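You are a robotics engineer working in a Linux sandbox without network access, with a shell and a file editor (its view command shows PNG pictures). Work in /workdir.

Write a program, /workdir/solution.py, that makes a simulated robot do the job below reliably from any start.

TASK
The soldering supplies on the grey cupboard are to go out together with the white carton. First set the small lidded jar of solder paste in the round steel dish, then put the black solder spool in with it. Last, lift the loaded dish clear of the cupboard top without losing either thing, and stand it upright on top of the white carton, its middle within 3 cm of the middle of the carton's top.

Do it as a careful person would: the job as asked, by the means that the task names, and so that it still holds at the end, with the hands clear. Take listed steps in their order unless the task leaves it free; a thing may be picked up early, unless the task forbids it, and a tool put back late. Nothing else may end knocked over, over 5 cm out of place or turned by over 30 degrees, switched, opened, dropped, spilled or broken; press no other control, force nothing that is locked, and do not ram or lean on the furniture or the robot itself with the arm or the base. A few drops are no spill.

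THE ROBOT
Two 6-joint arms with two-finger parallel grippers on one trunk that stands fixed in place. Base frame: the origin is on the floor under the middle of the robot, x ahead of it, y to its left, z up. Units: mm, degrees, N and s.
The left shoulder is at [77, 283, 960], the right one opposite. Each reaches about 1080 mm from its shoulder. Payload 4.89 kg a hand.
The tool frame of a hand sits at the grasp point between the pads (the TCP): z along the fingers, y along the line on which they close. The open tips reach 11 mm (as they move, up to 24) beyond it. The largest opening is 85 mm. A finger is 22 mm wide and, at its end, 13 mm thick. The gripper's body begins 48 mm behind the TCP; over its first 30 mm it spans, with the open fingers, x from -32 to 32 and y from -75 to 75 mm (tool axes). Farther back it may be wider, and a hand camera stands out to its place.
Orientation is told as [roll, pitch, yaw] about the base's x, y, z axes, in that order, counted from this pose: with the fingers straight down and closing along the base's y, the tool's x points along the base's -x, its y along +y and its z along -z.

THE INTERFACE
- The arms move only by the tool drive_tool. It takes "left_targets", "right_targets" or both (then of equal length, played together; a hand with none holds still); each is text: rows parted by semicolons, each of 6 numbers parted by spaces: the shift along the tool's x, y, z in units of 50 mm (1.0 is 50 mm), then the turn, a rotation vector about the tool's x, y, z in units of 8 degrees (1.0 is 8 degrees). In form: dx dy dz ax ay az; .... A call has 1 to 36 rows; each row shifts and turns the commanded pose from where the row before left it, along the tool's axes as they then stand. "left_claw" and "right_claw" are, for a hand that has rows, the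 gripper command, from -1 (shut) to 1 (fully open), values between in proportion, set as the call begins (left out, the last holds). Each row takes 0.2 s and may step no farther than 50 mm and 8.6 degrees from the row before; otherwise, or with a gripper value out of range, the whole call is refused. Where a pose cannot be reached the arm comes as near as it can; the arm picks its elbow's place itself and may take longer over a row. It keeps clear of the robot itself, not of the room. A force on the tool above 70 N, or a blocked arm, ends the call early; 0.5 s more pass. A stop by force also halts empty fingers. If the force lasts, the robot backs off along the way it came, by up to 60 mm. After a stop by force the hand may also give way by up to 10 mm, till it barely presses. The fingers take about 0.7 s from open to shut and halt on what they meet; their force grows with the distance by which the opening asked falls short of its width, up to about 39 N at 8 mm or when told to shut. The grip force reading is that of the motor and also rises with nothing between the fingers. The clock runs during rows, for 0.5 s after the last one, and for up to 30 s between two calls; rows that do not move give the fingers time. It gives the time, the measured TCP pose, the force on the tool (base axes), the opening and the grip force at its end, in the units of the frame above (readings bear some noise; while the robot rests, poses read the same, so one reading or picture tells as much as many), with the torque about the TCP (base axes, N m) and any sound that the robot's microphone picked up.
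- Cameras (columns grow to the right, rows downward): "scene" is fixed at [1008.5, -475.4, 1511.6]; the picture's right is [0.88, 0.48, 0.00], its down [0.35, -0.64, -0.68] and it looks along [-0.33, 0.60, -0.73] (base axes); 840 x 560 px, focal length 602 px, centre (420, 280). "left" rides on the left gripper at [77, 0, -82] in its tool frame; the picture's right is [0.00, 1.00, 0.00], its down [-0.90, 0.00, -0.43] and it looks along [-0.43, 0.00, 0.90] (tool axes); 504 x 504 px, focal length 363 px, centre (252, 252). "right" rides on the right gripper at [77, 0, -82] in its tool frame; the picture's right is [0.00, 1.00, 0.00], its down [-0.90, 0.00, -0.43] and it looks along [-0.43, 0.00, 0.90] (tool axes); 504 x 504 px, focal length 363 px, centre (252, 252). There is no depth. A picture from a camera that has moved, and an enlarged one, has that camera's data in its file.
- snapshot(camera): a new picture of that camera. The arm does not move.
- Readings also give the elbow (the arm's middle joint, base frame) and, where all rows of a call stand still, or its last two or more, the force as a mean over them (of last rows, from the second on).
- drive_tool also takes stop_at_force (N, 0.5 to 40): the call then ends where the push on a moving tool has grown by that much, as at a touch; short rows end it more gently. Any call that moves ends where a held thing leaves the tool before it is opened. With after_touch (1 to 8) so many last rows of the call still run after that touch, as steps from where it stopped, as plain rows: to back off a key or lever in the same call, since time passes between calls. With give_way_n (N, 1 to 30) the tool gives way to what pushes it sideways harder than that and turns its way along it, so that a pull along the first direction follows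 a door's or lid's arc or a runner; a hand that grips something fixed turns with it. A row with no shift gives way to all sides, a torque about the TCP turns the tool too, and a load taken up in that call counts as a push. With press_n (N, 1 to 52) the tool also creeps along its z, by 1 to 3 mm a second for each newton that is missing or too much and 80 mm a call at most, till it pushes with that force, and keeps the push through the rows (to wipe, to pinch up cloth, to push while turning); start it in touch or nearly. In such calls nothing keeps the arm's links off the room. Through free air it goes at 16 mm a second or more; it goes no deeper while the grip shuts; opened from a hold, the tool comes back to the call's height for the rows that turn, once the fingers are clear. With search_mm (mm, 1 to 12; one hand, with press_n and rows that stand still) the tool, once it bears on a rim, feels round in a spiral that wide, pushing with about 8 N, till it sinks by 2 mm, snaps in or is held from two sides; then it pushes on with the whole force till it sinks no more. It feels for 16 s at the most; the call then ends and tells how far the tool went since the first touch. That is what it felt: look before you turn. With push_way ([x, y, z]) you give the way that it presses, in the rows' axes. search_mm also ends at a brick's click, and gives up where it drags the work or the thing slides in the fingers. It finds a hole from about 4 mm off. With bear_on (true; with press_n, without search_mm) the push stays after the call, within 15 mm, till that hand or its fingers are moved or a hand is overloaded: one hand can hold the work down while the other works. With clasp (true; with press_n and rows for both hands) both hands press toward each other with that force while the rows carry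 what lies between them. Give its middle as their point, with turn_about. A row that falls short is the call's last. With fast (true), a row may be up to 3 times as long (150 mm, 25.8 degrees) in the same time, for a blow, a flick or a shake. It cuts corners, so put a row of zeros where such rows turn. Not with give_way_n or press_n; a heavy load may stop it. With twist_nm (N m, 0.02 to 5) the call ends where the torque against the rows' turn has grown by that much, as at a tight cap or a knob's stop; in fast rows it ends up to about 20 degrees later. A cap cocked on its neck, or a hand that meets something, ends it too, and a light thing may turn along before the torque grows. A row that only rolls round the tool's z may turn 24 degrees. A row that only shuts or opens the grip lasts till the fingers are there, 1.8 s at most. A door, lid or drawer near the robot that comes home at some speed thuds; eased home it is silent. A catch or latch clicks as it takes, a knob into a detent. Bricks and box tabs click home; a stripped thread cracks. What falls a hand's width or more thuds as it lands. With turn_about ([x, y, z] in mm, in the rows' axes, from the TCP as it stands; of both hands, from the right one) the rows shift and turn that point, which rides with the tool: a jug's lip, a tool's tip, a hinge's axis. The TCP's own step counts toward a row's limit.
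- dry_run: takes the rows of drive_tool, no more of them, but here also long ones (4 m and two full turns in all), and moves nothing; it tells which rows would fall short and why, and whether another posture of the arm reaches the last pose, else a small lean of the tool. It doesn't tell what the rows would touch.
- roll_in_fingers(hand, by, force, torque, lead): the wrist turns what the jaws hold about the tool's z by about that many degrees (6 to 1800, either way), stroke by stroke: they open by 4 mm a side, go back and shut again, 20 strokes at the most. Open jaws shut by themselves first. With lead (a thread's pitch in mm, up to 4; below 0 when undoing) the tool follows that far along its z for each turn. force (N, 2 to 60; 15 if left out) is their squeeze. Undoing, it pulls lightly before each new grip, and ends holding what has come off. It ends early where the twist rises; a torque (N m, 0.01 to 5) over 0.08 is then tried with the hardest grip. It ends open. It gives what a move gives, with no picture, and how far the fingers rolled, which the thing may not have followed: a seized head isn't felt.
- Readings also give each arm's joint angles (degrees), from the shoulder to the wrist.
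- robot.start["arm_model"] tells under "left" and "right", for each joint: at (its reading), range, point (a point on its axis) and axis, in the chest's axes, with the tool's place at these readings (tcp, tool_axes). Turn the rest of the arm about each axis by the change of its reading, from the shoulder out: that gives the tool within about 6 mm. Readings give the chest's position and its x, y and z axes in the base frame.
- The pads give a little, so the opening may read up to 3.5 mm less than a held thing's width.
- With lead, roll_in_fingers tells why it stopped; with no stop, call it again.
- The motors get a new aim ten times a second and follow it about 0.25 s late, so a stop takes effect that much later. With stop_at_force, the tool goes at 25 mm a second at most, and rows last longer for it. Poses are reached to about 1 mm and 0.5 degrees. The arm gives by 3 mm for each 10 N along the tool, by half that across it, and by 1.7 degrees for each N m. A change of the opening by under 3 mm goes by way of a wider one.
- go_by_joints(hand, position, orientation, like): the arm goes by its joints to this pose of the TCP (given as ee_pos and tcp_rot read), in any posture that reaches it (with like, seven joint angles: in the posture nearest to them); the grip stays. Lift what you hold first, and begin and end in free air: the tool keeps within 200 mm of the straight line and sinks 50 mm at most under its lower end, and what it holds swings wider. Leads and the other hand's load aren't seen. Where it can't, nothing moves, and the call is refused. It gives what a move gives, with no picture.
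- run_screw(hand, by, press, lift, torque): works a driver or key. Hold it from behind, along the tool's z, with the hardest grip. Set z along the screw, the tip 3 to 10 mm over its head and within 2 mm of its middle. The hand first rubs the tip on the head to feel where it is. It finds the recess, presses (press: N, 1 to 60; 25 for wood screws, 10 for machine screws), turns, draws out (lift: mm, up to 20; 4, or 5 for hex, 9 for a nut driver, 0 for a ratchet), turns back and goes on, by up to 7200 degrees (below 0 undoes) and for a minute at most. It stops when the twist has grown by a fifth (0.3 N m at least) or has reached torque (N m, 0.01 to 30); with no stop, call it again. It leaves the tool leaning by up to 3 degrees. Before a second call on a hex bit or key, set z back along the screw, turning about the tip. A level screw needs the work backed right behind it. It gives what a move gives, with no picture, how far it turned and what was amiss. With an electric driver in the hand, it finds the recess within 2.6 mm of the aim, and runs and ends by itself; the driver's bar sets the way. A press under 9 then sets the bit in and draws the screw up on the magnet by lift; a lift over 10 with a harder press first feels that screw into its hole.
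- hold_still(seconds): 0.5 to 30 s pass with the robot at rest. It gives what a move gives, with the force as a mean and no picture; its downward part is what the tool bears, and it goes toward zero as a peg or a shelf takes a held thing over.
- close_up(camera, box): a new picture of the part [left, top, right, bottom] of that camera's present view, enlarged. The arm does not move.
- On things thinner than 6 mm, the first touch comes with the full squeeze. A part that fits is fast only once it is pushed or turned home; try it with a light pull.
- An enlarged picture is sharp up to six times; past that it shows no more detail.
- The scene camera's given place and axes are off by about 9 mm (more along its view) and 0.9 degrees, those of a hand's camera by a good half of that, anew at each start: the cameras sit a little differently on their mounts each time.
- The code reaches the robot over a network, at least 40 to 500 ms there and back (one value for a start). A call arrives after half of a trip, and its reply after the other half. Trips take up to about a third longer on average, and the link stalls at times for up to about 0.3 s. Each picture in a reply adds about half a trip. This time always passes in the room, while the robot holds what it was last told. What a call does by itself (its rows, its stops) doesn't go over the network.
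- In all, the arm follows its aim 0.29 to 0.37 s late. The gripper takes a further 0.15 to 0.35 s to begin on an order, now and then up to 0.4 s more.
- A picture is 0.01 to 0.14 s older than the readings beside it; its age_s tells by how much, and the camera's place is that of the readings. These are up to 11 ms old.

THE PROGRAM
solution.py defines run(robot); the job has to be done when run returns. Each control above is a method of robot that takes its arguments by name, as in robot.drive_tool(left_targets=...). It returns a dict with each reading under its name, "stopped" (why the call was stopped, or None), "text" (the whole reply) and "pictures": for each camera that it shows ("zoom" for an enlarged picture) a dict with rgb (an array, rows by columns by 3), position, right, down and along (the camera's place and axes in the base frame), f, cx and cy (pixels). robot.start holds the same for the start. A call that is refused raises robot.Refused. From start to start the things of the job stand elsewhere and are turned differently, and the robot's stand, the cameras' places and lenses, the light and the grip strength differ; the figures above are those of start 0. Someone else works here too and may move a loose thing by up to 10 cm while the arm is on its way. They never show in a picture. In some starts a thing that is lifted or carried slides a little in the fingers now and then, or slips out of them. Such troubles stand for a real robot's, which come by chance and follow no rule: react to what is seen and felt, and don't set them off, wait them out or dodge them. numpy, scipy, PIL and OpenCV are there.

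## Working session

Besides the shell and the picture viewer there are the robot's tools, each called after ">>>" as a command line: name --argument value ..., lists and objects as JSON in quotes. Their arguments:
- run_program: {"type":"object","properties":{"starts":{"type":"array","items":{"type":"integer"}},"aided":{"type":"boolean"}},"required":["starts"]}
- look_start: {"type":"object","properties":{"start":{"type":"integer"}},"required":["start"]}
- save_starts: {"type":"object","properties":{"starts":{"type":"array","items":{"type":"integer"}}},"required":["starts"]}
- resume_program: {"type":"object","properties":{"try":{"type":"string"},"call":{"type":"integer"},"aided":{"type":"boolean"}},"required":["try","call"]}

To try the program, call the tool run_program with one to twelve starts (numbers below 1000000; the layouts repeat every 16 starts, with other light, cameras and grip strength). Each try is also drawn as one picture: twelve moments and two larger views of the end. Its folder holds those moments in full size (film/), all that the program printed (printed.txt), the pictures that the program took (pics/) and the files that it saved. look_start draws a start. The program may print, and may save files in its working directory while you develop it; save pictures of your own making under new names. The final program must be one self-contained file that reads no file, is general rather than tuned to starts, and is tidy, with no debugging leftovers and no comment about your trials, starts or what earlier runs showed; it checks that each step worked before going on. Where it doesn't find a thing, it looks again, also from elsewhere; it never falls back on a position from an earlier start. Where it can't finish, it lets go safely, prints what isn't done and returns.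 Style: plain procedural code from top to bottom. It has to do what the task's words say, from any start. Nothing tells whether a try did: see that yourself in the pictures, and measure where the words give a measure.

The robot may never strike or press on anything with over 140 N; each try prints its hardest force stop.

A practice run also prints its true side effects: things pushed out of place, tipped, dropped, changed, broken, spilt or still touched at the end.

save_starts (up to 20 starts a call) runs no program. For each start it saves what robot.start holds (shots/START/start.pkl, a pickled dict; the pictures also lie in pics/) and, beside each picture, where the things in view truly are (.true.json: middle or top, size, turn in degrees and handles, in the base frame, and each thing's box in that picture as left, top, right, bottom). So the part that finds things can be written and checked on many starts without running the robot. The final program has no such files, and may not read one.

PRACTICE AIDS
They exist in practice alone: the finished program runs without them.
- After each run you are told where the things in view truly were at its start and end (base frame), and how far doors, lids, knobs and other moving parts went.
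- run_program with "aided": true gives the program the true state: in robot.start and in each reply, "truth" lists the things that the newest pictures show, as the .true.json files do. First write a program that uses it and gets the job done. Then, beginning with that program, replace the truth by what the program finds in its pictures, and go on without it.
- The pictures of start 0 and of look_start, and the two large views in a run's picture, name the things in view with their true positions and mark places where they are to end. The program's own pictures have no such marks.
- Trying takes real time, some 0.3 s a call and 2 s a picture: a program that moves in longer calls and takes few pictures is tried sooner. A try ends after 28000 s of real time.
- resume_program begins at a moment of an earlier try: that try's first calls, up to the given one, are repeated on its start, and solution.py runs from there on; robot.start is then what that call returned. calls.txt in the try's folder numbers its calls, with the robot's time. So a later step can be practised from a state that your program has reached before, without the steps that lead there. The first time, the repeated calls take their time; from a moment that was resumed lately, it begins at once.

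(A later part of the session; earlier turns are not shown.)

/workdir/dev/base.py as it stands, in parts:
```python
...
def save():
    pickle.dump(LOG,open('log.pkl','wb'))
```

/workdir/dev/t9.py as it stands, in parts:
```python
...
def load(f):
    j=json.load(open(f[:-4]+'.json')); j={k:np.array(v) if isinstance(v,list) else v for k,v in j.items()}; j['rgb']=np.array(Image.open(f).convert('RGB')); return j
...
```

View /tmp/m.png

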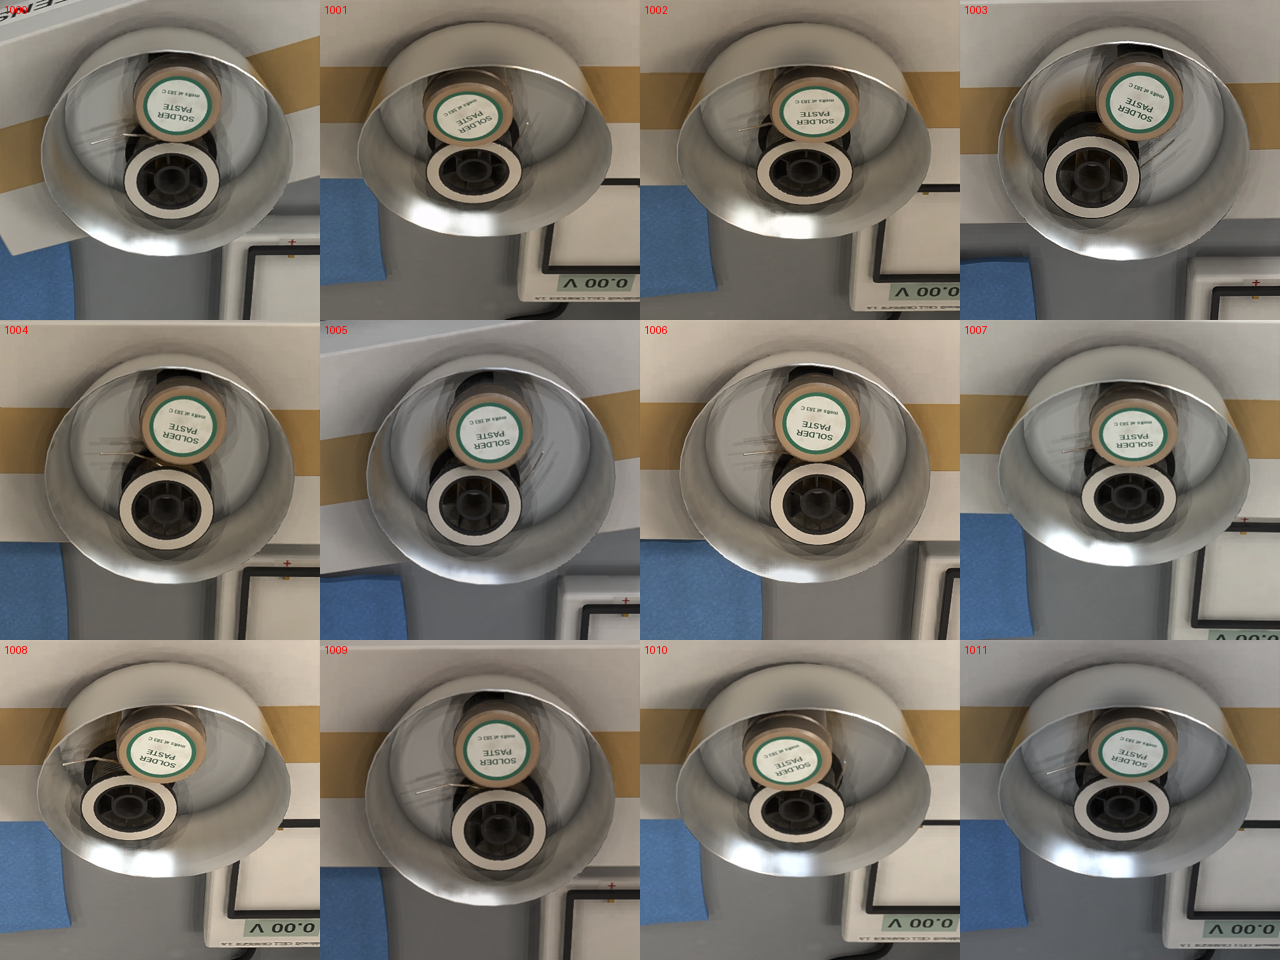

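```bash
cd /workdir; cat > dev/seq.py <<'EOF'
"""seq.py RUN.. : the hand pictures of each try, in order -> /tmp/m.png; prints a code per picture"""
import sys,glob,json,re
import numpy as np
from PIL import Image,ImageDraw
W=213; rows=[]
for r in sys.argv[1:]:
    T={int(l.split()[0]):(float(l.split()[1]),l.split()[3]) for l in open(f'/workdir/runs/{r}/calls.txt')}
    fs=[f for f in sorted(glob.glob(f'/workdir/runs/{r}/pics/*.png')) if 'zoom' not in f and '000_' not in f][4:]
    rows.append((r,fs))
    print(r,len(fs),' '.join('%s:z%.0f'%(f.split('/')[-1][:5],json.load(open(f[:-3]+'json'))['position'][2]) for f in fs))
C=8; n=sum((len(fs)+C-1)//C for _,fs in rows); M=Image.new('RGB',(C*W,n*W)); y=0
for r,fs in rows:
    for i,f in enumerate(fs):
        im=Image.open(f).convert('RGB').resize((W,W),Image.LANCZOS); ImageDraw.Draw(im).text((3,3),r[-4:]+' '+f.split('/')[-1][:5],fill=(255,255,0)); M.paste(im,(i%C*W,(y+i//C)*W))
    y+=(len(fs)+C-1)//C
M.save('/tmp/m.png')
EOF
python3 dev/seq.py $(cd runs; ls -d 032_*) | cut -c1-420; python3 dev/seq.py 032_start1005 032_start1008 >/dev/null
```

```text
032_start1000 14 016_l:z1132 023_l:z943 034_l:z952 035_l:z951 051_l:z1135 059_l:z924 065_l:z1135 072_l:z952 084_l:z962 085_l:z962 100_l:z1133 107_l:z947 118_l:z979 131_l:z1121
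032_start1001 23 016_l:z1132 022_l:z1105 028_l:z994 033_l:z995 039_l:z981 044_l:z944 058_l:z952 060_l:z952 076_l:z1133 082_l:z1107 089_l:z995 093_l:z996 099_l:z981 104_l:z888 113_l:z897 129_l:z1132 136_l:z940 150_l:z950 151_l:z950 164_l:z1134 171_l:z947 182_l:z978 198_l:z1089
032_start1002 17 017_l:z1134 024_l:z944 037_l:z951 038_l:z951 052_l:z1132 060_l:z939 074_l:z949 087_l:z1132 095_l:z955 101_l:z1132 108_l:z955 118_l:z962 119_l:z962 133_l:z1133 140_l:z947 150_l:z979 163_l:z1088
032_start1003 22 017_l:z1131 023_l:z1105 028_l:z996 033_l:z943 048_l:z953 049_l:z953 067_l:z1133 073_l:z1105 078_l:z995 084_l:z870 097_l:z1134 103_l:z1106 107_l:z996 114_l:z892 124_l:z1133 133_r:z926 143_r:z934 144_r:z934 155_r:z1132 162_r:z962 173_r:z994 187_r:z1131
032_start1004 12 016_l:z1119 023_l:z942 035_l:z952 036_l:z952 050_l:z1120 060_r:z925 069_r:z934 070_r:z934 087_r:z1119 095_r:z944 106_r:z980 118_r:z1132
032_start1005 26 015_l:z1106 023_l:z928 035_l:z936 036_l:z936 052_l:z1105 060_l:z886 074_l:z1103 081_l:z921 102_l:z1105 109_l:z1021 114_l:z940 120_l:z1105 126_l:z982 131_l:z995 135_l:z907 146_l:z915 160_l:z1104 167_l:z923 185_l:z1106 192_l:z924 205_l:z934 206_l:z934 219_l:z1104 225_l:z904 236_l:z941 250_r:z1133
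032_start1006 15 017_l:z1134 024_l:z943 036_l:z953 037_l:z952 054_l:z1133 061_l:z908 075_l:z916 090_l:z1135 097_l:z941 109_l:z951 110_l:z951 123_l:z1134 131_r:z946 143_r:z979 156_r:z1131
032_start1007 12 016_l:z1132 023_l:z943 034_l:z952 035_l:z951 053_l:z1133 061_l:z955 076_l:z962 077_l:z962 092_l:z1133 099_l:z946 108_l:z978 120_l:z1103
032_start1008 18 016_l:z1134 023_l:z944 038_l:z953 039_l:z952 057_l:z1132 065_l:z954 082_l:z1132 090_l:z940 096_l:z1131 103_l:z954 113_l:z962 114_l:z962 129_l:z1133 136_l:z944 150_l:z1133 157_l:z945 167_l:z980 180_l:z1087
032_start1009 12 017_l:z1121 025_l:z942 038_l:z952 040_l:z952 056_l:z1121 064_l:z940 073_l:z949 074_l:z949 091_l:z1120 098_l:z928 111_l:z964 127_r:z1134
032_start1010 12 016_l:z1132 023_l:z944 036_l:z952 037_l:z952 055_l:z1132 062_l:z940 075_l:z949 076_l:z949 089_l:z1133 097_l:z945 106_l:z980 120_l:z1087
032_start1011 17 017_l:z1133 023_l:z1119 028_l:z944 040_l:z953 041_l:z953 054_l:z1133 060_l:z1104 065_l:z1009 070_l:z887 076_l:z1133 085_l:z925 097_l:z933 098_l:z933 109_l:z1132 116_l:z946 125_l:z980 136_l:z1088
```

View /tmp/m.png

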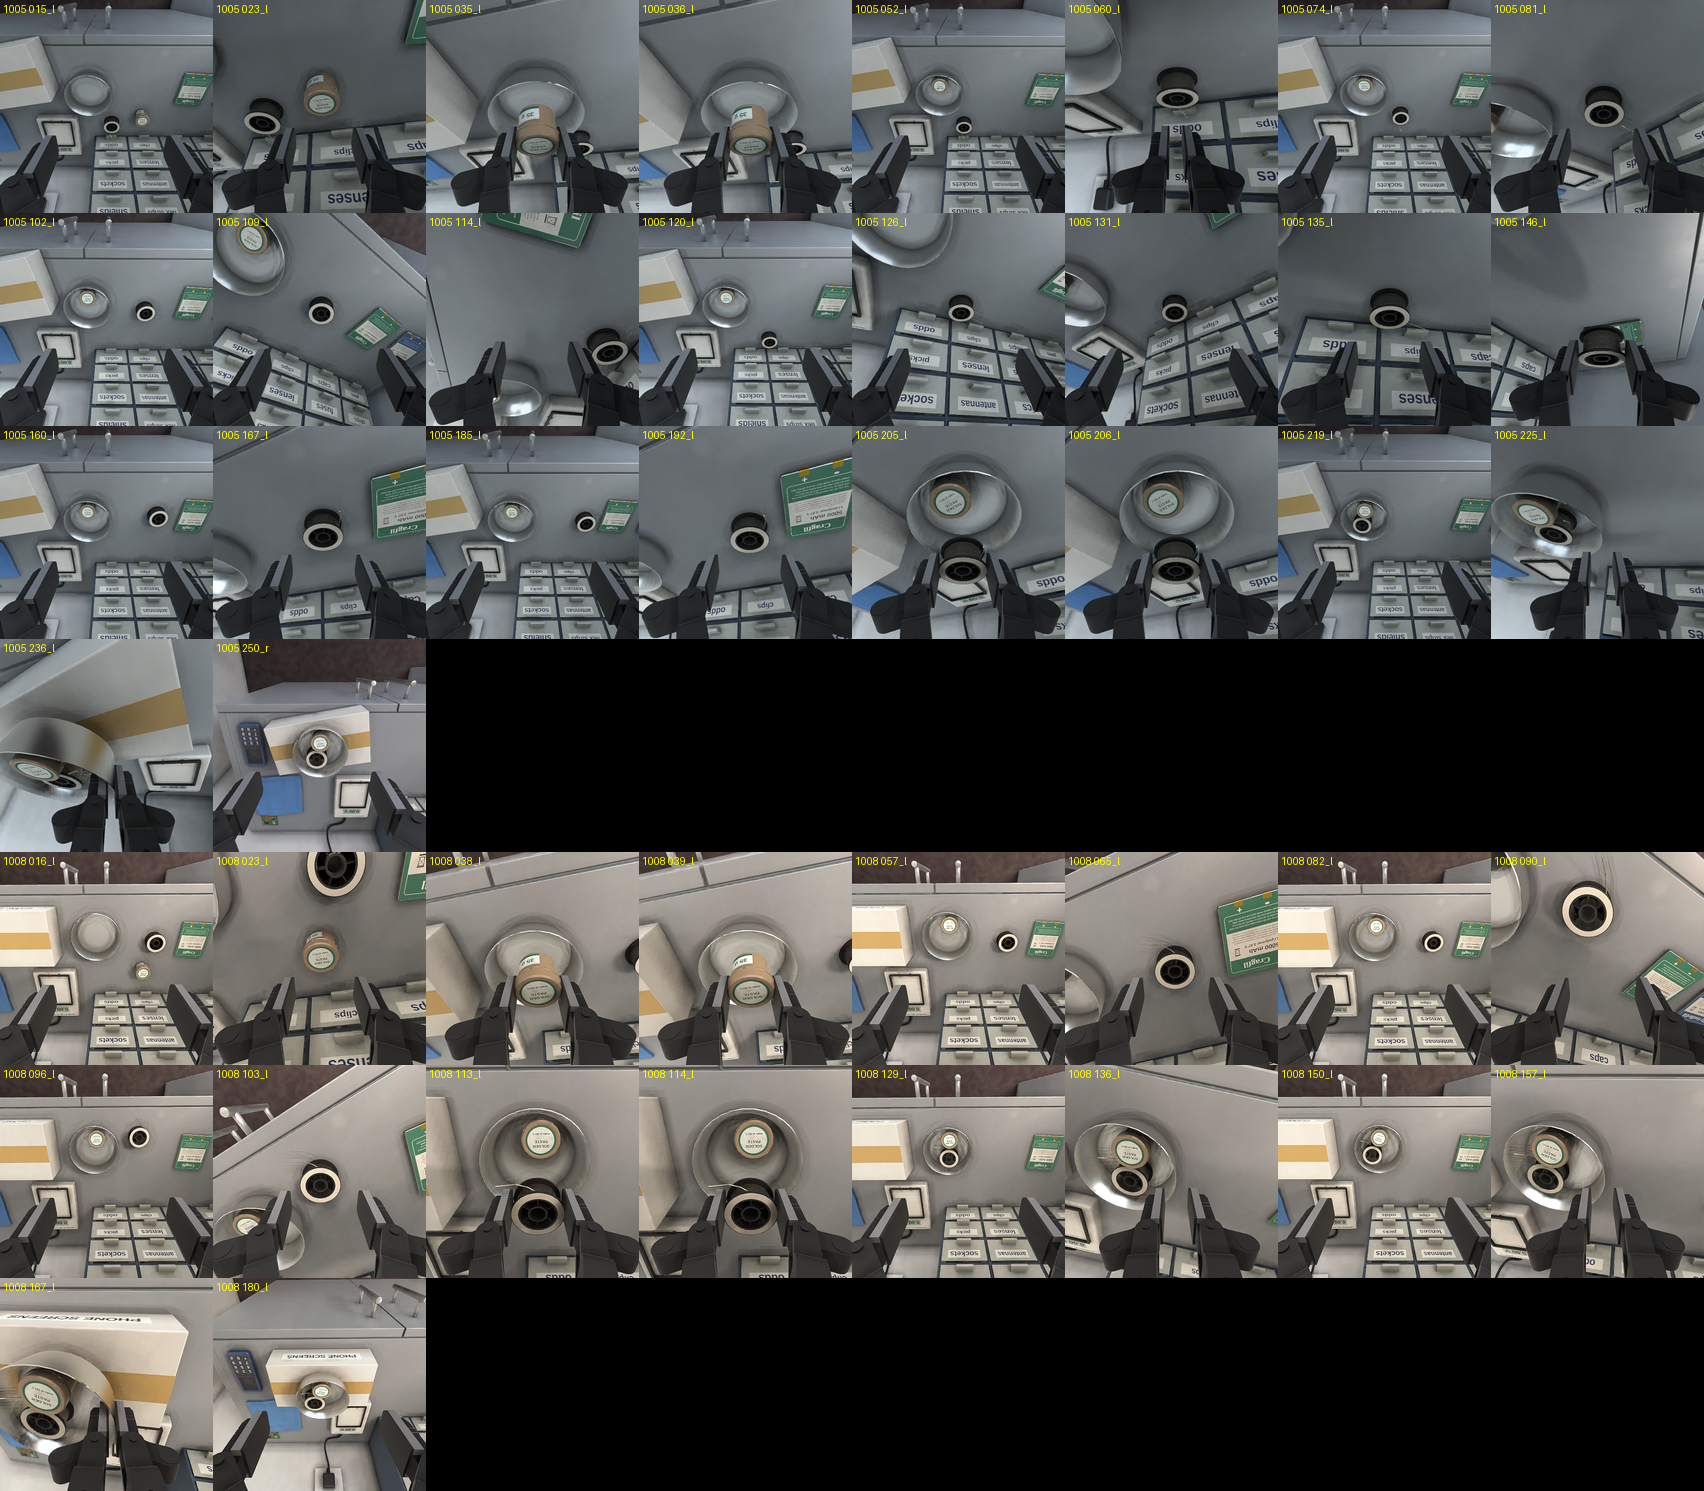

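```bash
cd /workdir; python3 - <<'EOF'
import re
def line(r):
    L=[l.split() for l in open(f'/workdir/runs/{r}/calls.txt')]; out=[]; t0=0
    for n,t,_,c in [l[:4] for l in L]:
        t=float(t); out.append({'snapshot':'S%s'%n,'close_up':'z'}.get(c,'%.1f'%(t-t0))); t0=t
    print(r,' '.join(out)); print()
for r in ('031_start304','032_start1005','032_start1008'): line(r)
EOF
python3 dev/seq.py 032_start1001 032_start1002 032_start1000 >/dev/null; cp /tmp/m.png /tmp/m1.png; python3 dev/seq.py 032_start1003 032_start1006 032_start1011 >/dev/null
```

```text
031_start304 1.3 S2 2.0 S4 2.2 S6 2.0 S8 5.6 2.5 1.3 0.9 S13 z z z 3.7 2.1 S19 z 1.1 0.8 2.3 0.9 2.1 1.7 2.7 S28 S29 1.1 2.5 0.9 0.9 0.8 2.3 1.7 1.7 1.8 1.5 0.9 S41 z z z 3.6 1.9 S47 z 1.1 0.9 0.9 2.2 0.9 0.9 0.9 1.9 2.1 1.7 1.7 1.8 1.4 0.9 S63 z z z 3.4 1.9 S69 z 1.0 1.0 2.3 0.9 1.9 2.2 1.5 1.7 1.9 1.5 0.9 S82 z z z 4.5 1.9 S88 z 1.1 2.3 0.9 2.1 1.7 2.6 S96 S97 1.1 2.5 0.8 0.9 0.9 2.2 1.3 1.7 1.8 1.3 0.9 S109 z z z 3.1 1.7 S115 1.1 0.9 0.8 2.3 0.9 0.9 0.9 1.3 2.1 3.1 S126 1.0 0.9 1.3 2.2 1.3 1.6 1.9 1.9 0.9 S136 z z z 4.1

032_start1005 1.6 S2 2.2 S4 2.4 S6 2.1 S8 5.4 2.3 1.8 1.0 S13 z z z 3.8 2.2 S19 z 1.3 1.0 1.0 2.4 1.0 1.4 1.9 3.0 S29 S30 1.3 1.0 1.0 2.7 1.0 1.0 2.1 1.5 1.8 1.9 1.6 1.0 S43 z z z 4.2 2.2 S49 z 1.7 1.0 1.0 2.7 3.2 1.8 2.3 1.9 1.0 S60 z z z 10.2 2.7 S66 z 1.2 1.1 1.0 2.4 1.0 1.0 1.0 2.1 1.8 8.2 1.9 1.8 3.1 1.6 1.0 S83 z z z 2.2 1.0 S89 z 11.2 4.0 S93 z 3.6 1.6 1.0 S98 z z z 2.1 1.0 S104 z 2.8 1.0 S108 z 4.1 2.5 S112 z 1.2 1.0 1.0 2.4 2.3 1.8 4.6 S121 2.0 1.0 1.0 2.6 1.1 1.0 2.5 1.8 1.9 3.5 1.6 1.0 S134 z z z 4.5 2.0 S140 z 1.2 1.0 1.0 2.4 1.0 1.1 1.0 2.0 2.4 1.8 1.8 2.1 1.7 1.0 S156 z z z 3.4 2.2 S162 z 1.2 1.0 1.0 2.4 1.0 1.0 1.1 2.2 1.8 3.1 S174 S175 1.3 1.0 1.0 2.6 1.0 2.0 1.9 1.8 2.2 1.6 1.0 S187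 z z z 2.7 2.2 S193 1.2 1.1 1.0 2.4 1.0 1.0 1.7 2.2 3.2 S203 1.2 1.0 1.0 1.4 1.0 2.2 1.6 1.8 4.7 3.4 1.6 1.0 S216 z z z 3.7

032_start1008 1.7 S2 2.4 S4 2.6 S6 2.4 S8 5.8 3.1 1.7 1.2 S13 z z z 5.1 2.5 S19 z 1.5 1.3 1.2 2.7 1.2 1.3 1.2 2.4 2.0 3.1 S31 S32 1.7 1.3 1.2 2.9 1.2 1.3 1.2 2.6 1.6 2.1 2.2 1.8 1.3 S46 z z z 5.7 2.3 S52 z 1.6 1.3 2.6 1.3 1.3 2.3 2.3 2.0 2.0 2.2 1.8 1.3 S66 z z z 5.9 2.3 S72 z 2.8 1.9 1.2 S77 z z z 5.8 2.3 S83 z 1.6 1.3 1.2 2.7 1.6 2.1 3.0 S92 S93 1.6 1.3 2.8 1.3 1.2 2.2 2.1 2.1 2.1 1.8 1.3 S105 z z z 3.6 2.1 S111 1.5 2.7 1.2 1.3 1.3 1.8 3.0 1.8 2.0 2.0 2.2 1.3 S124 z z z 3.2 2.1 S130 1.6 2.6 1.3 1.3 1.2 1.7 2.4 3.7 S139 1.5 1.2 1.3 1.6 2.5 1.7 2.0 2.1 2.3 1.2 S150 z z z 4.6
```

View /tmp/m1.png

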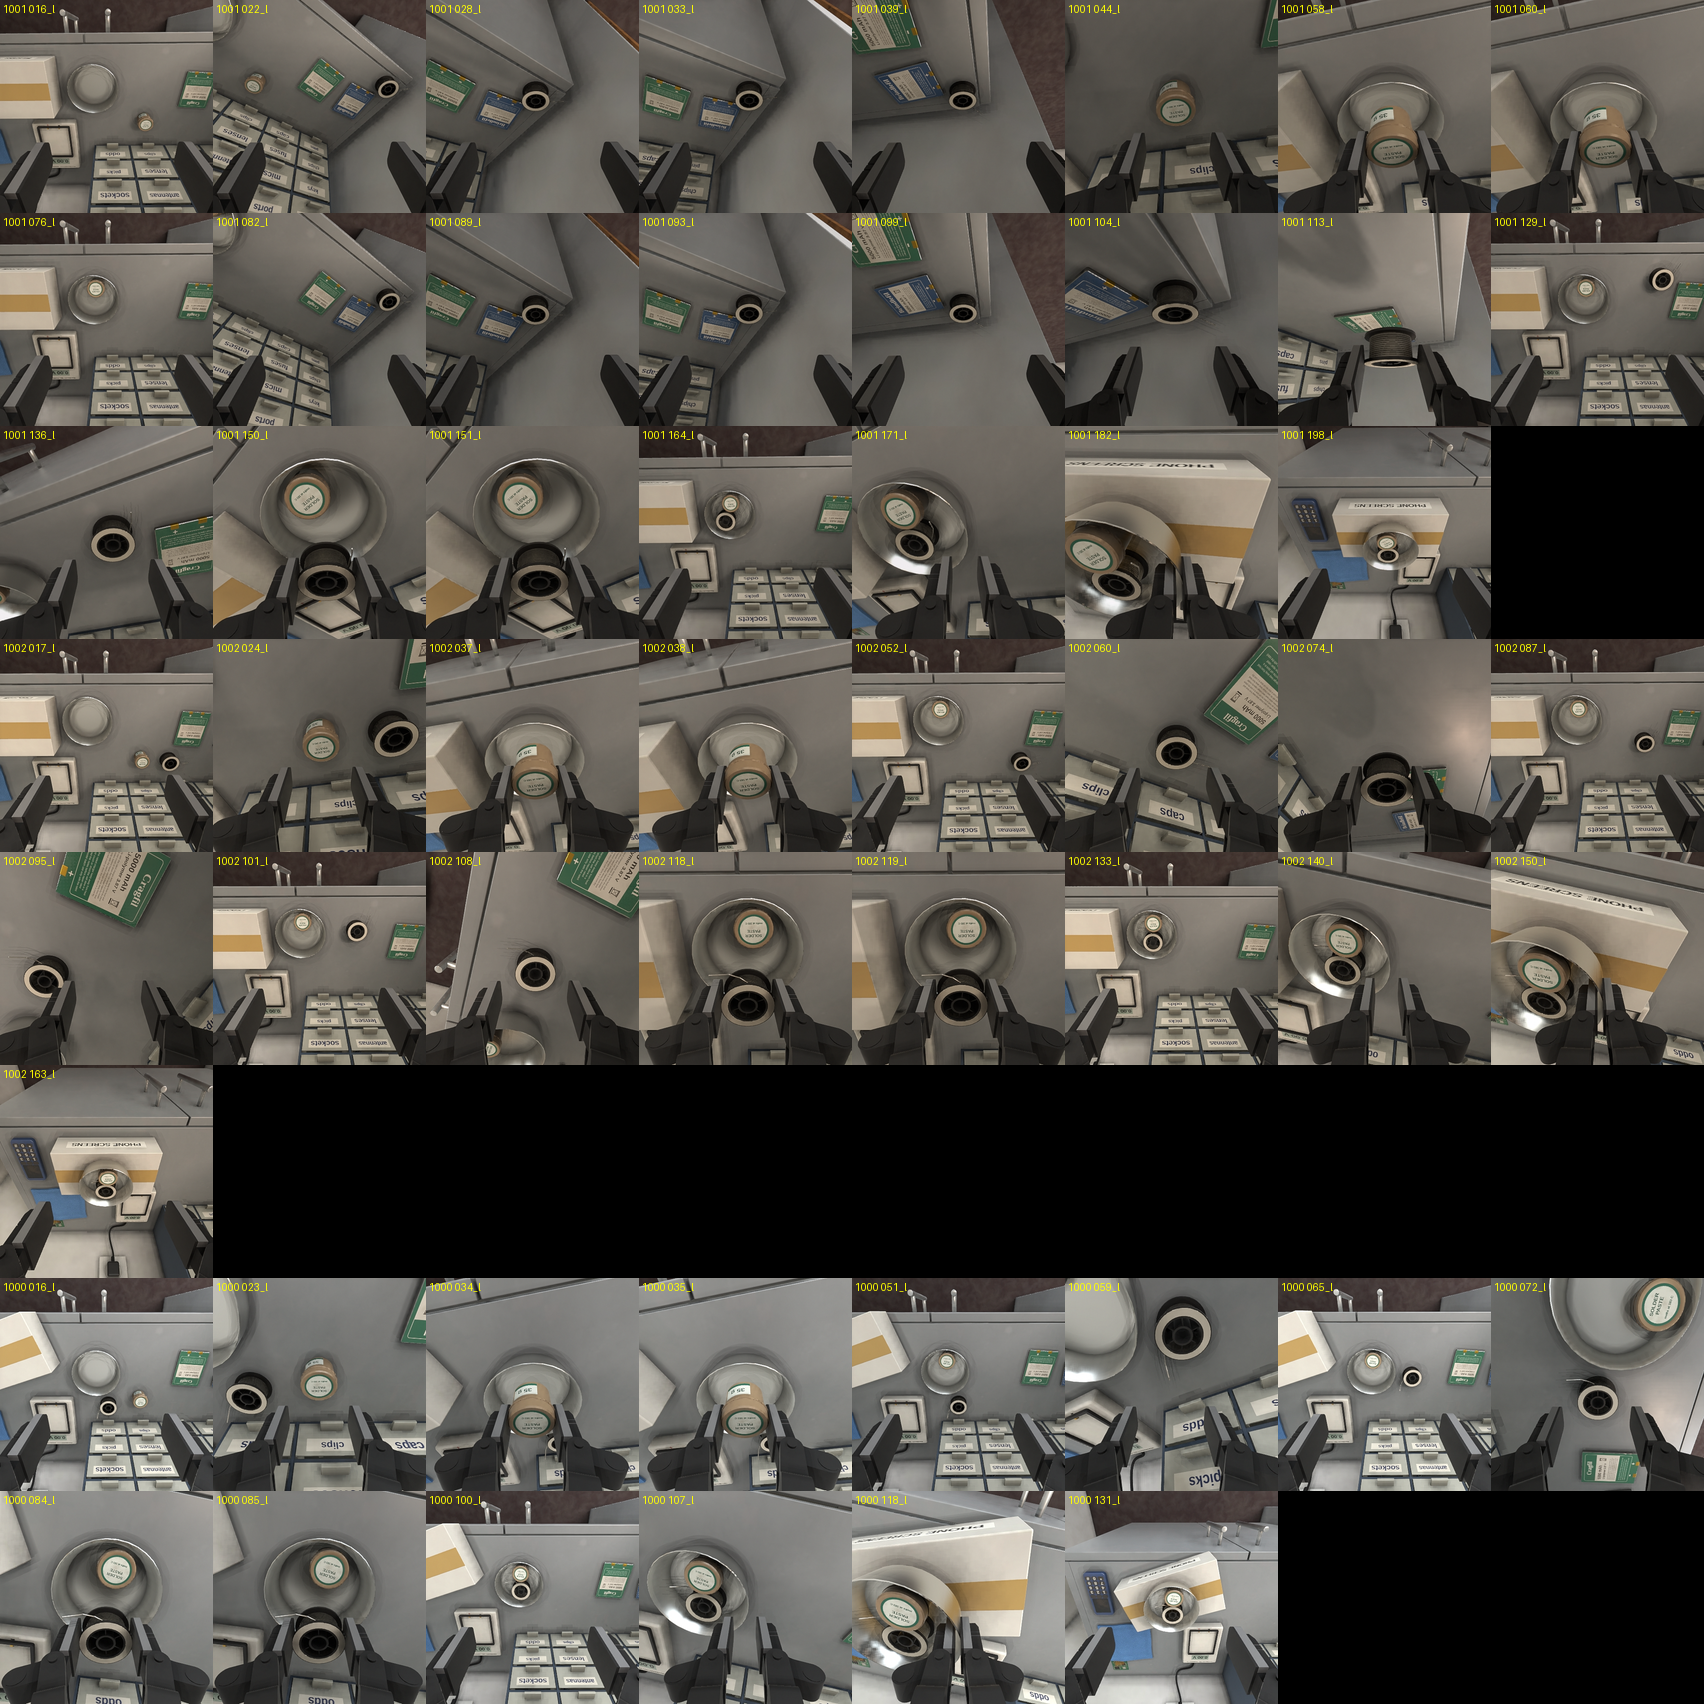

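View /tmp/m.png

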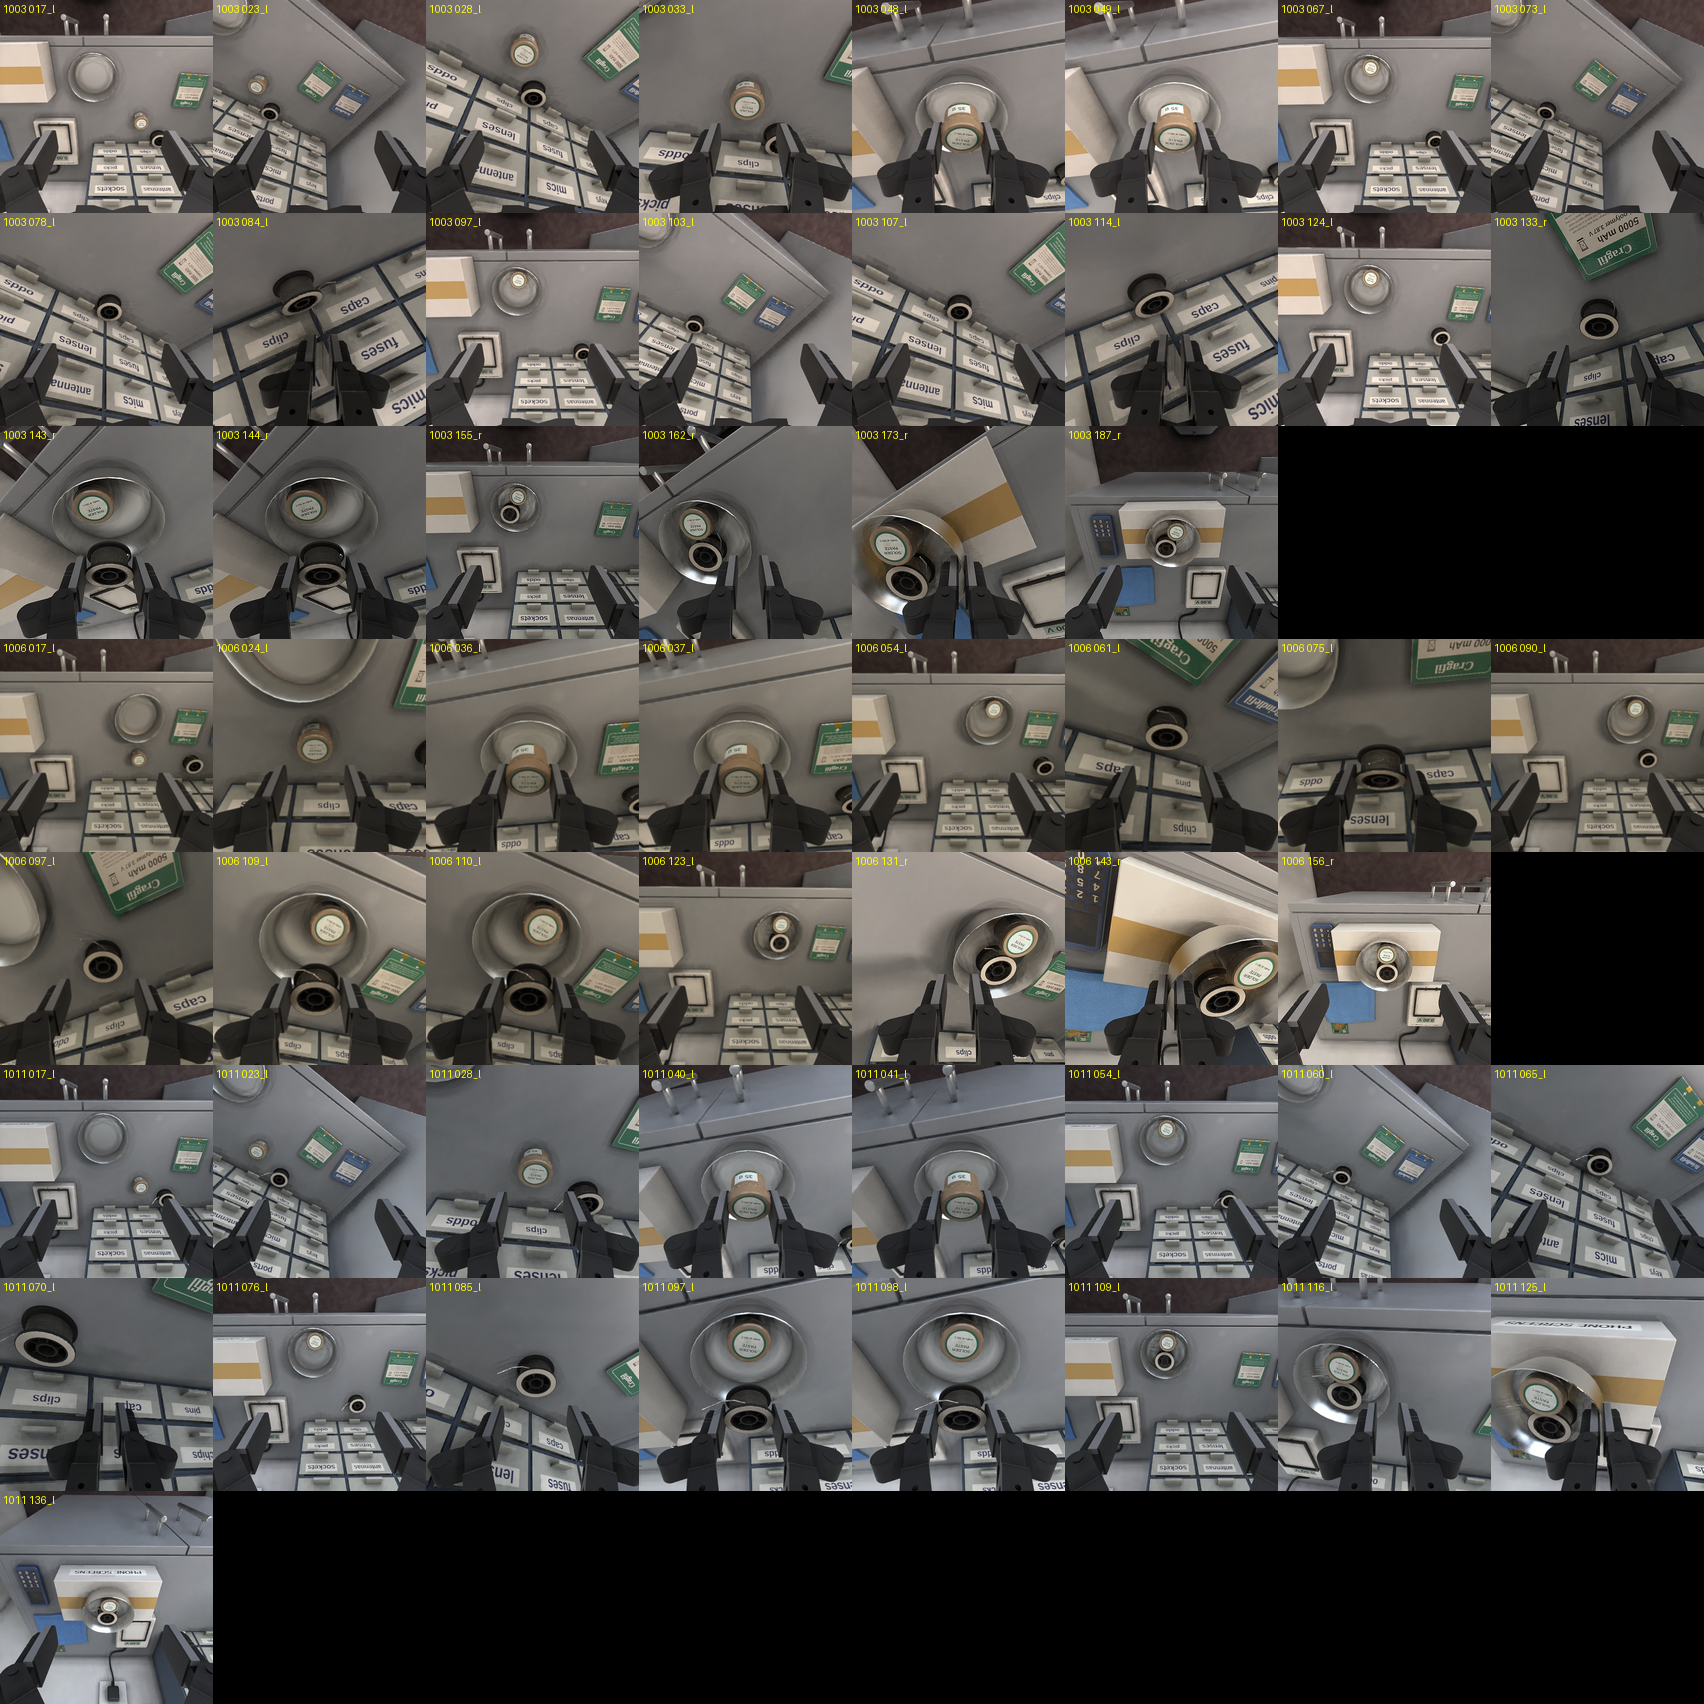

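>>> run_program --starts '[1012,1013,1014,1015]' --aided false

```text
start 1012: the program ran to its end; ended at 168 s after 107 calls; force stops 0; side effects: none; picture: runs/033_start1012/film.png
truly, at the start (base frame, mm): solder paste jar middle [920.0, 150.0, 814.0], turned -90.0 degrees; steel dish middle [850.0, 50.0, 818.0], turned -90.0 degrees; solder spool middle [804.0, 183.0, 815.0], turned 176.0 degrees; sealed carton of phone screens middle [830.0, -140.0, 830.0], turned -90.0 degrees; new battery middle [850.0, 350.0, 802.0], turned -84.0 degrees; flat battery middle [850.0, 260.0, 802.0], turned -94.0 degrees; blue keypad phone middle [830.0, -310.0, 806.0], turned -90.0 degrees; lid middle [920.0, 150.0, 825.0], turned -90.0 degrees; screws drawer middle [1069.0, 343.0, 1026.0], slid to 0.0 (shut 0.0, open 113.0); sim trays drawer middle [1069.0, 254.0, 1026.0], slid to 0.0 (shut 0.0, open 113.0); cameras drawer middle [1069.0, 343.0, 974.0], slid to -0.0 (shut 0.0, open 113.0); ports drawer middle [1069.0, 254.0, 974.0], slid to 0.0 (shut 0.0, open 113.0); keys drawer middle [1069.0, 343.0, 922.0], slid to 0.0 (shut 0.0, open 113.0); speakers drawer middle [1069.0, 165.0, 1026.0], slid to -0.0 (shut 0.0, open 113.0); mics drawer middle [1069.0, 254.0, 922.0], slid to 0.0 (shut 0.0, open 113.0); flex strips drawer middle [1069.0, 165.0, 974.0], slid to 0.0 (shut 0.0, open 113.0)
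truly, at the end (base frame, mm): solder paste jar middle [806.0, -147.0, 878.0], turned -69.0 degrees; steel dish middle [830.0, -142.0, 878.0], turned -70.0 degrees; solder spool middle [842.0, -143.0, 879.0], turned -74.0 degrees; sealed carton of phone screens middle [830.0, -140.0, 830.0], turned -90.0 degrees
truly, parts that move: screws drawer slides from 0 (shut) to 113 (open) mm: 0 at the start, 0 to 0 on the way, 0 at the end; sim trays drawer slides from 0 (shut) to 113 (open) mm: 0 at the start, 0 to 0 on the way, 0 at the end; cameras drawer slides from 0 (shut) to 113 (open) mm: -0 at the start, -0 to -0 on the way, -0 at the end; ports drawer slides from 0 (shut) to 113 (open) mm: 0 at the start, 0 to 0 on the way, 0 at the end; keys drawer slides from 0 (shut) to 113 (open) mm: 0 at the start, 0 to 0 on the way, 0 at the end; speakers drawer slides from 0 (shut) to 113 (open) mm: -0 at the start, -0 to -0 on the way, -0 at the end; mics drawer slides from 0 (shut) to 113 (open) mm: 0 at the start, 0 to 0 on the way, 0 at the end; flex strips drawer slides from 0 (shut) to 113 (open) mm: 0 at the start, 0 to 0 on the way, 0 at the end
The jar and the spool are in the dish, and the dish stands on the middle of the carton.

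start 1013: the program ran to its end; ended at 160 s after 108 calls; force stops 0; side effects: none; picture: runs/033_start1013/film.png
truly, at the start (base frame, mm): solder paste jar middle [920.0, 200.0, 814.0], turned -90.0 degrees; steel dish middle [807.0, 98.0, 818.0], turned 92.0 degrees; solder spool middle [851.0, 212.0, 815.0], turned 144.0 degrees; sealed carton of phone screens middle [822.0, -97.0, 830.0], turned -82.0 degrees; new battery middle [850.0, 400.0, 802.0], turned -84.0 degrees; flat battery middle [850.0, 310.0, 802.0], turned -94.0 degrees
truly, at the end (base frame, mm): solder paste jar middle [798.0, -94.0, 878.0], turned -89.0 degrees; steel dish middle [822.0, -97.0, 878.0], turned 92.0 degrees; solder spool middle [833.0, -102.0, 878.0], turned 5.0 degrees; sealed carton of phone screens middle [822.0, -97.0, 830.0], turned -82.0 degrees
truly, parts that move: buzzers drawer slides from 0 (shut) to 113 (open) mm: 0 at the start, 0 to 0 on the way, 0 at the end; shields drawer slides from 0 (shut) to 113 (open) mm: -0 at the start, -0 to -0 on the way, -0 at the end; flex strips drawer slides from 0 (shut) to 113 (open) mm: 0 at the start, 0 to 0 on the way, 0 at the end; sockets drawer slides from 0 (shut) to 113 (open) mm: -0 at the start, -0 to -0 on the way, -0 at the end; antennas drawer slides from 0 (shut) to 113 (open) mm: -0 at the start, -0 to -0 on the way, -0 at the end; picks drawer slides from 0 (shut) to 113 (open) mm: 0 at the start, 0 to 0 on the way, 0 at the end; sim trays drawer slides from 0 (shut) to 113 (open) mm: 0 at the start, 0 to 0 on the way, 0 at the end; ports drawer slides from 0 (shut) to 113 (open) mm: 0 at the start, 0 to 0 on the way, 0 at the end
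The jar and the spool are in the dish, and the dish stands on the middle of the carton.

start 1014: the program ran to its end; ended at 164 s after 112 calls; force stops 0; side effects: none; picture: runs/033_start1014/film.png
truly, at the start (base frame, mm): solder paste jar middle [920.0, 100.0, 814.0], turned -90.0 degrees; steel dish middle [911.0, 9.0, 818.0], turned 81.0 degrees; solder spool middle [795.0, 40.0, 815.0], turned -5.0 degrees; sealed carton of phone screens middle [830.0, -190.0, 830.0], turned -90.0 degrees; flat battery middle [850.0, 210.0, 802.0], turned -94.0 degrees; blue keypad phone middle [830.0, -360.0, 806.0], turned -90.0 degrees; new battery middle [850.0, 300.0, 802.0], turned -84.0 degrees; lid middle [920.0, 100.0, 825.0], turned -90.0 degrees; sim trays drawer middle [1069.0, 204.0, 1026.0], slid to 0.0 (shut 0.0, open 113.0); screws drawer middle [1069.0, 293.0, 1026.0], slid to 0.0 (shut 0.0, open 113.0); ports drawer middle [1069.0, 204.0, 974.0], slid to 0.0 (shut 0.0, open 113.0)
truly, at the end (base frame, mm): solder paste jar middle [806.0, -188.0, 878.0], turned -87.0 degrees; steel dish middle [831.0, -190.0, 878.0], turned 84.0 degrees; solder spool middle [843.0, -193.0, 879.0], turned -3.0 degrees; sealed carton of phone screens middle [830.0, -190.0, 830.0], turned -90.0 degrees
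truly, parts that move: sim trays drawer slides from 0 (shut) to 113 (open) mm: 0 at the start, 0 to 0 on the way, 0 at the end; screws drawer slides from 0 (shut) to 113 (open) mm: 0 at the start, 0 to 0 on the way, 0 at the end; ports drawer slides from 0 (shut) to 113 (open) mm: 0 at the start, 0 to 0 on the way, 0 at the end; buzzers drawer slides from 0 (shut) to 113 (open) mm: 0 at the start, 0 to 0 on the way, 0 at the end; shields drawer slides from 0 (shut) to 113 (open) mm: -0 at the start, -0 to -0 on the way, -0 at the end; speakers drawer slides from 0 (shut) to 113 (open) mm: -0 at the start, -0 to -0 on the way, -0 at the end; flex strips drawer slides from 0 (shut) to 113 (open) mm: 0 at the start, 0 to 0 on the way, 0 at the end; sockets drawer slides from 0 (shut) to 113 (open) mm: -0 at the start, -0 to -0 on the way, -0 at the end
The jar and the spool are in the dish, and the dish stands on the middle of the carton.

start 1015: the program ran to its end; ended at 164 s after 114 calls; force stops 0; side effects: none; picture: runs/033_start1015/film.png
truly, at the start (base frame, mm): solder paste jar middle [920.0, 100.0, 814.0], turned -90.0 degrees; steel dish middle [823.0, -4.0, 818.0], turned 78.0 degrees; solder spool middle [844.0, 118.0, 815.0], turned -5.0 degrees; sealed carton of phone screens middle [830.0, -190.0, 830.0], turned -90.0 degrees
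truly, at the end (base frame, mm): solder paste jar middle [809.0, -186.0, 878.0], turned -85.0 degrees; steel dish middle [833.0, -189.0, 878.0], turned 83.0 degrees; solder spool middle [848.0, -192.0, 879.0], turned 1.0 degrees; sealed carton of phone screens middle [830.0, -190.0, 830.0], turned -90.0 degrees
truly, parts that move: buzzers drawer slides from 0 (shut) to 113 (open) mm: 0 at the start, 0 to 0 on the way, 0 at the end; shields drawer slides from 0 (shut) to 113 (open) mm: -0 at the start, -0 to -0 on the way, -0 at the end; speakers drawer slides from 0 (shut) to 113 (open) mm: -0 at the start, -0 to -0 on the way, -0 at the end; flex strips drawer slides from 0 (shut) to 113 (open) mm: 0 at the start, 0 to 0 on the way, 0 at the end; sockets drawer slides from 0 (shut) to 113 (open) mm: -0 at the start, -0 to -0 on the way, -0 at the end; antennas drawer slides from 0 (shut) to 113 (open) mm: -0 at the start, -0 to -0 on the way, -0 at the end; picks drawer slides from 0 (shut) to 113 (open) mm: 0 at the start, 0 to 0 on the way, 0 at the end; lenses drawer slides from 0 (shut) to 113 (open) mm: -0 at the start, -0 to -0 on the way, -0 at the end
The jar and the spool are in the dish, and the dish stands on the middle of the carton.
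```

```bash
cd /workdir; python3 dev/seq.py $(cd runs; ls -d 033_*) | cut -c1-260; cmp solution.py runs/033_start1015/solution.py && cmp solution.py runs/032_start1000/solution.py && echo "same file as tried"; python3 - <<'EOF'
from PIL import Image
im=Image.open('/tmp/m.png'); im.resize((im.width*3//4,im.height*3//4),Image.LANCZOS).save('/tmp/m.png')
EOF
```

```text
033_start1012 12 017_l:z1132 024_l:z946 039_l:z952 040_l:z952 057_l:z1133 065_l:z942 081_l:z948 082_l:z948 095_l:z1135 102_l:z947 113_l:z982 125_l:z1089
033_start1013 12 017_l:z1131 024_l:z944 039_l:z953 040_l:z953 057_l:z1135 064_l:z953 077_l:z962 078_l:z962 094_l:z1134 101_l:z946 112_l:z978 125_l:z1104
033_start1014 15 015_l:z1120 023_l:z944 035_l:z952 036_l:z952 048_l:z1120 055_l:z925 068_l:z932 069_l:z933 084_l:z1119 091_l:z1105 098_r:z1132 104_l:z1103 109_l:z928 120_l:z962 131_r:z1134
033_start1015 12 016_l:z1116 023_l:z944 038_l:z953 039_l:z952 056_l:z1120 063_l:z941 078_l:z950 079_l:z950 096_l:z1122 103_l:z928 116_l:z960 132_r:z1132
same file as tried
```

View /tmp/m.png

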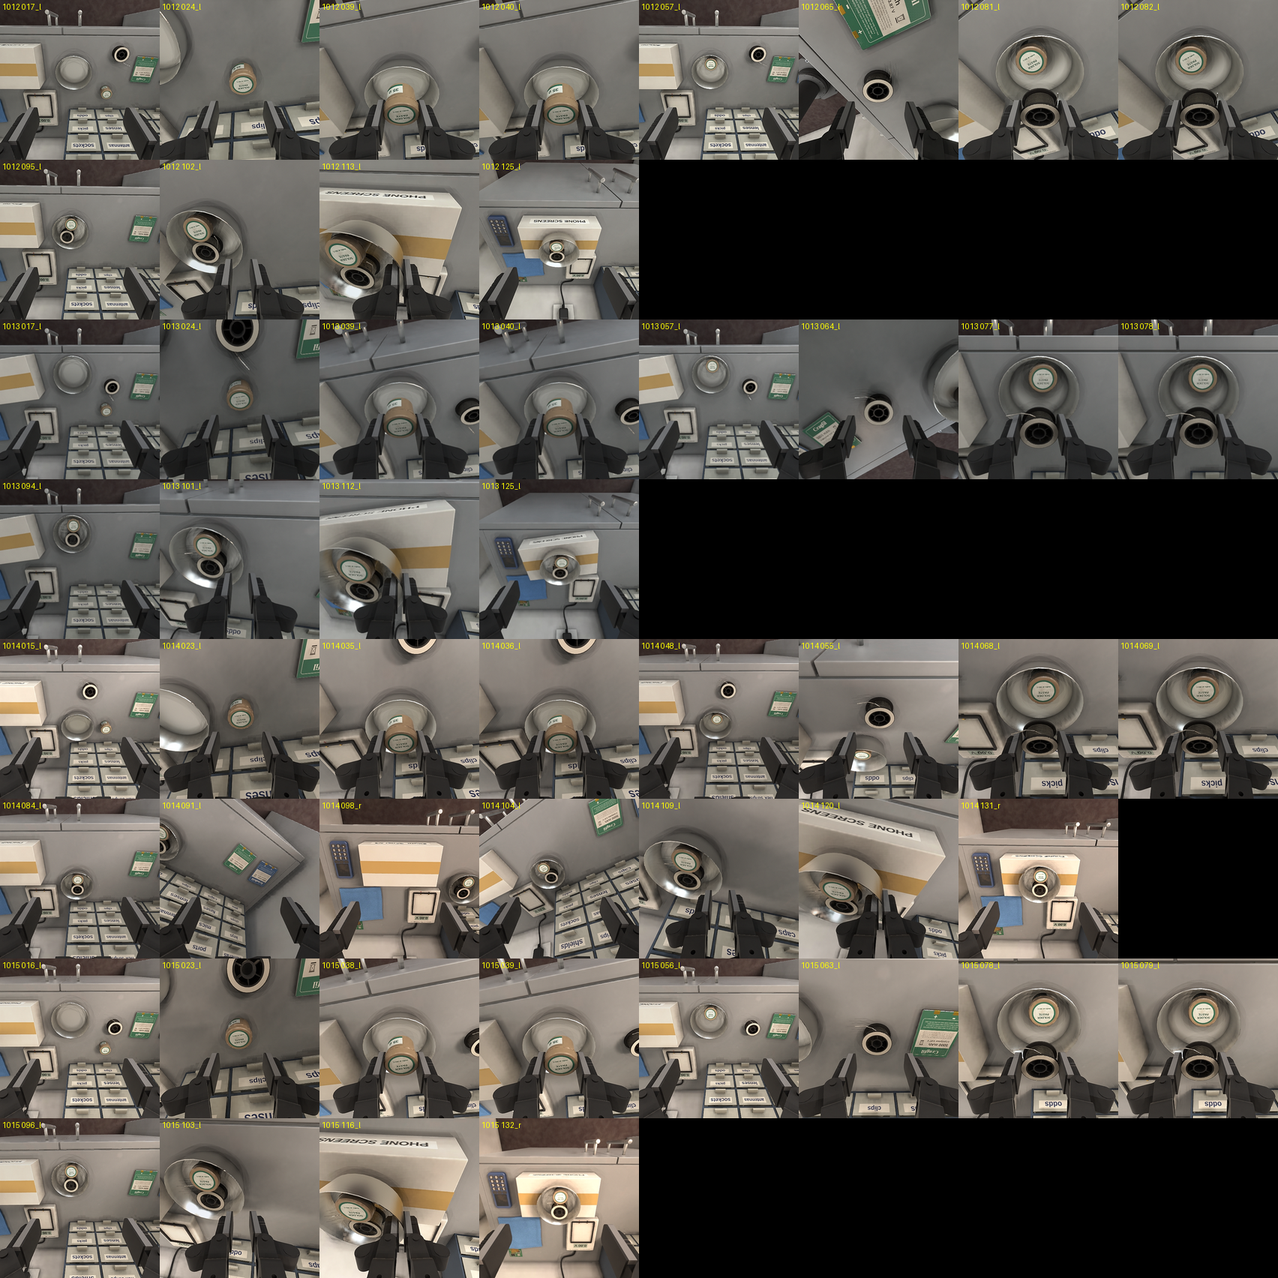

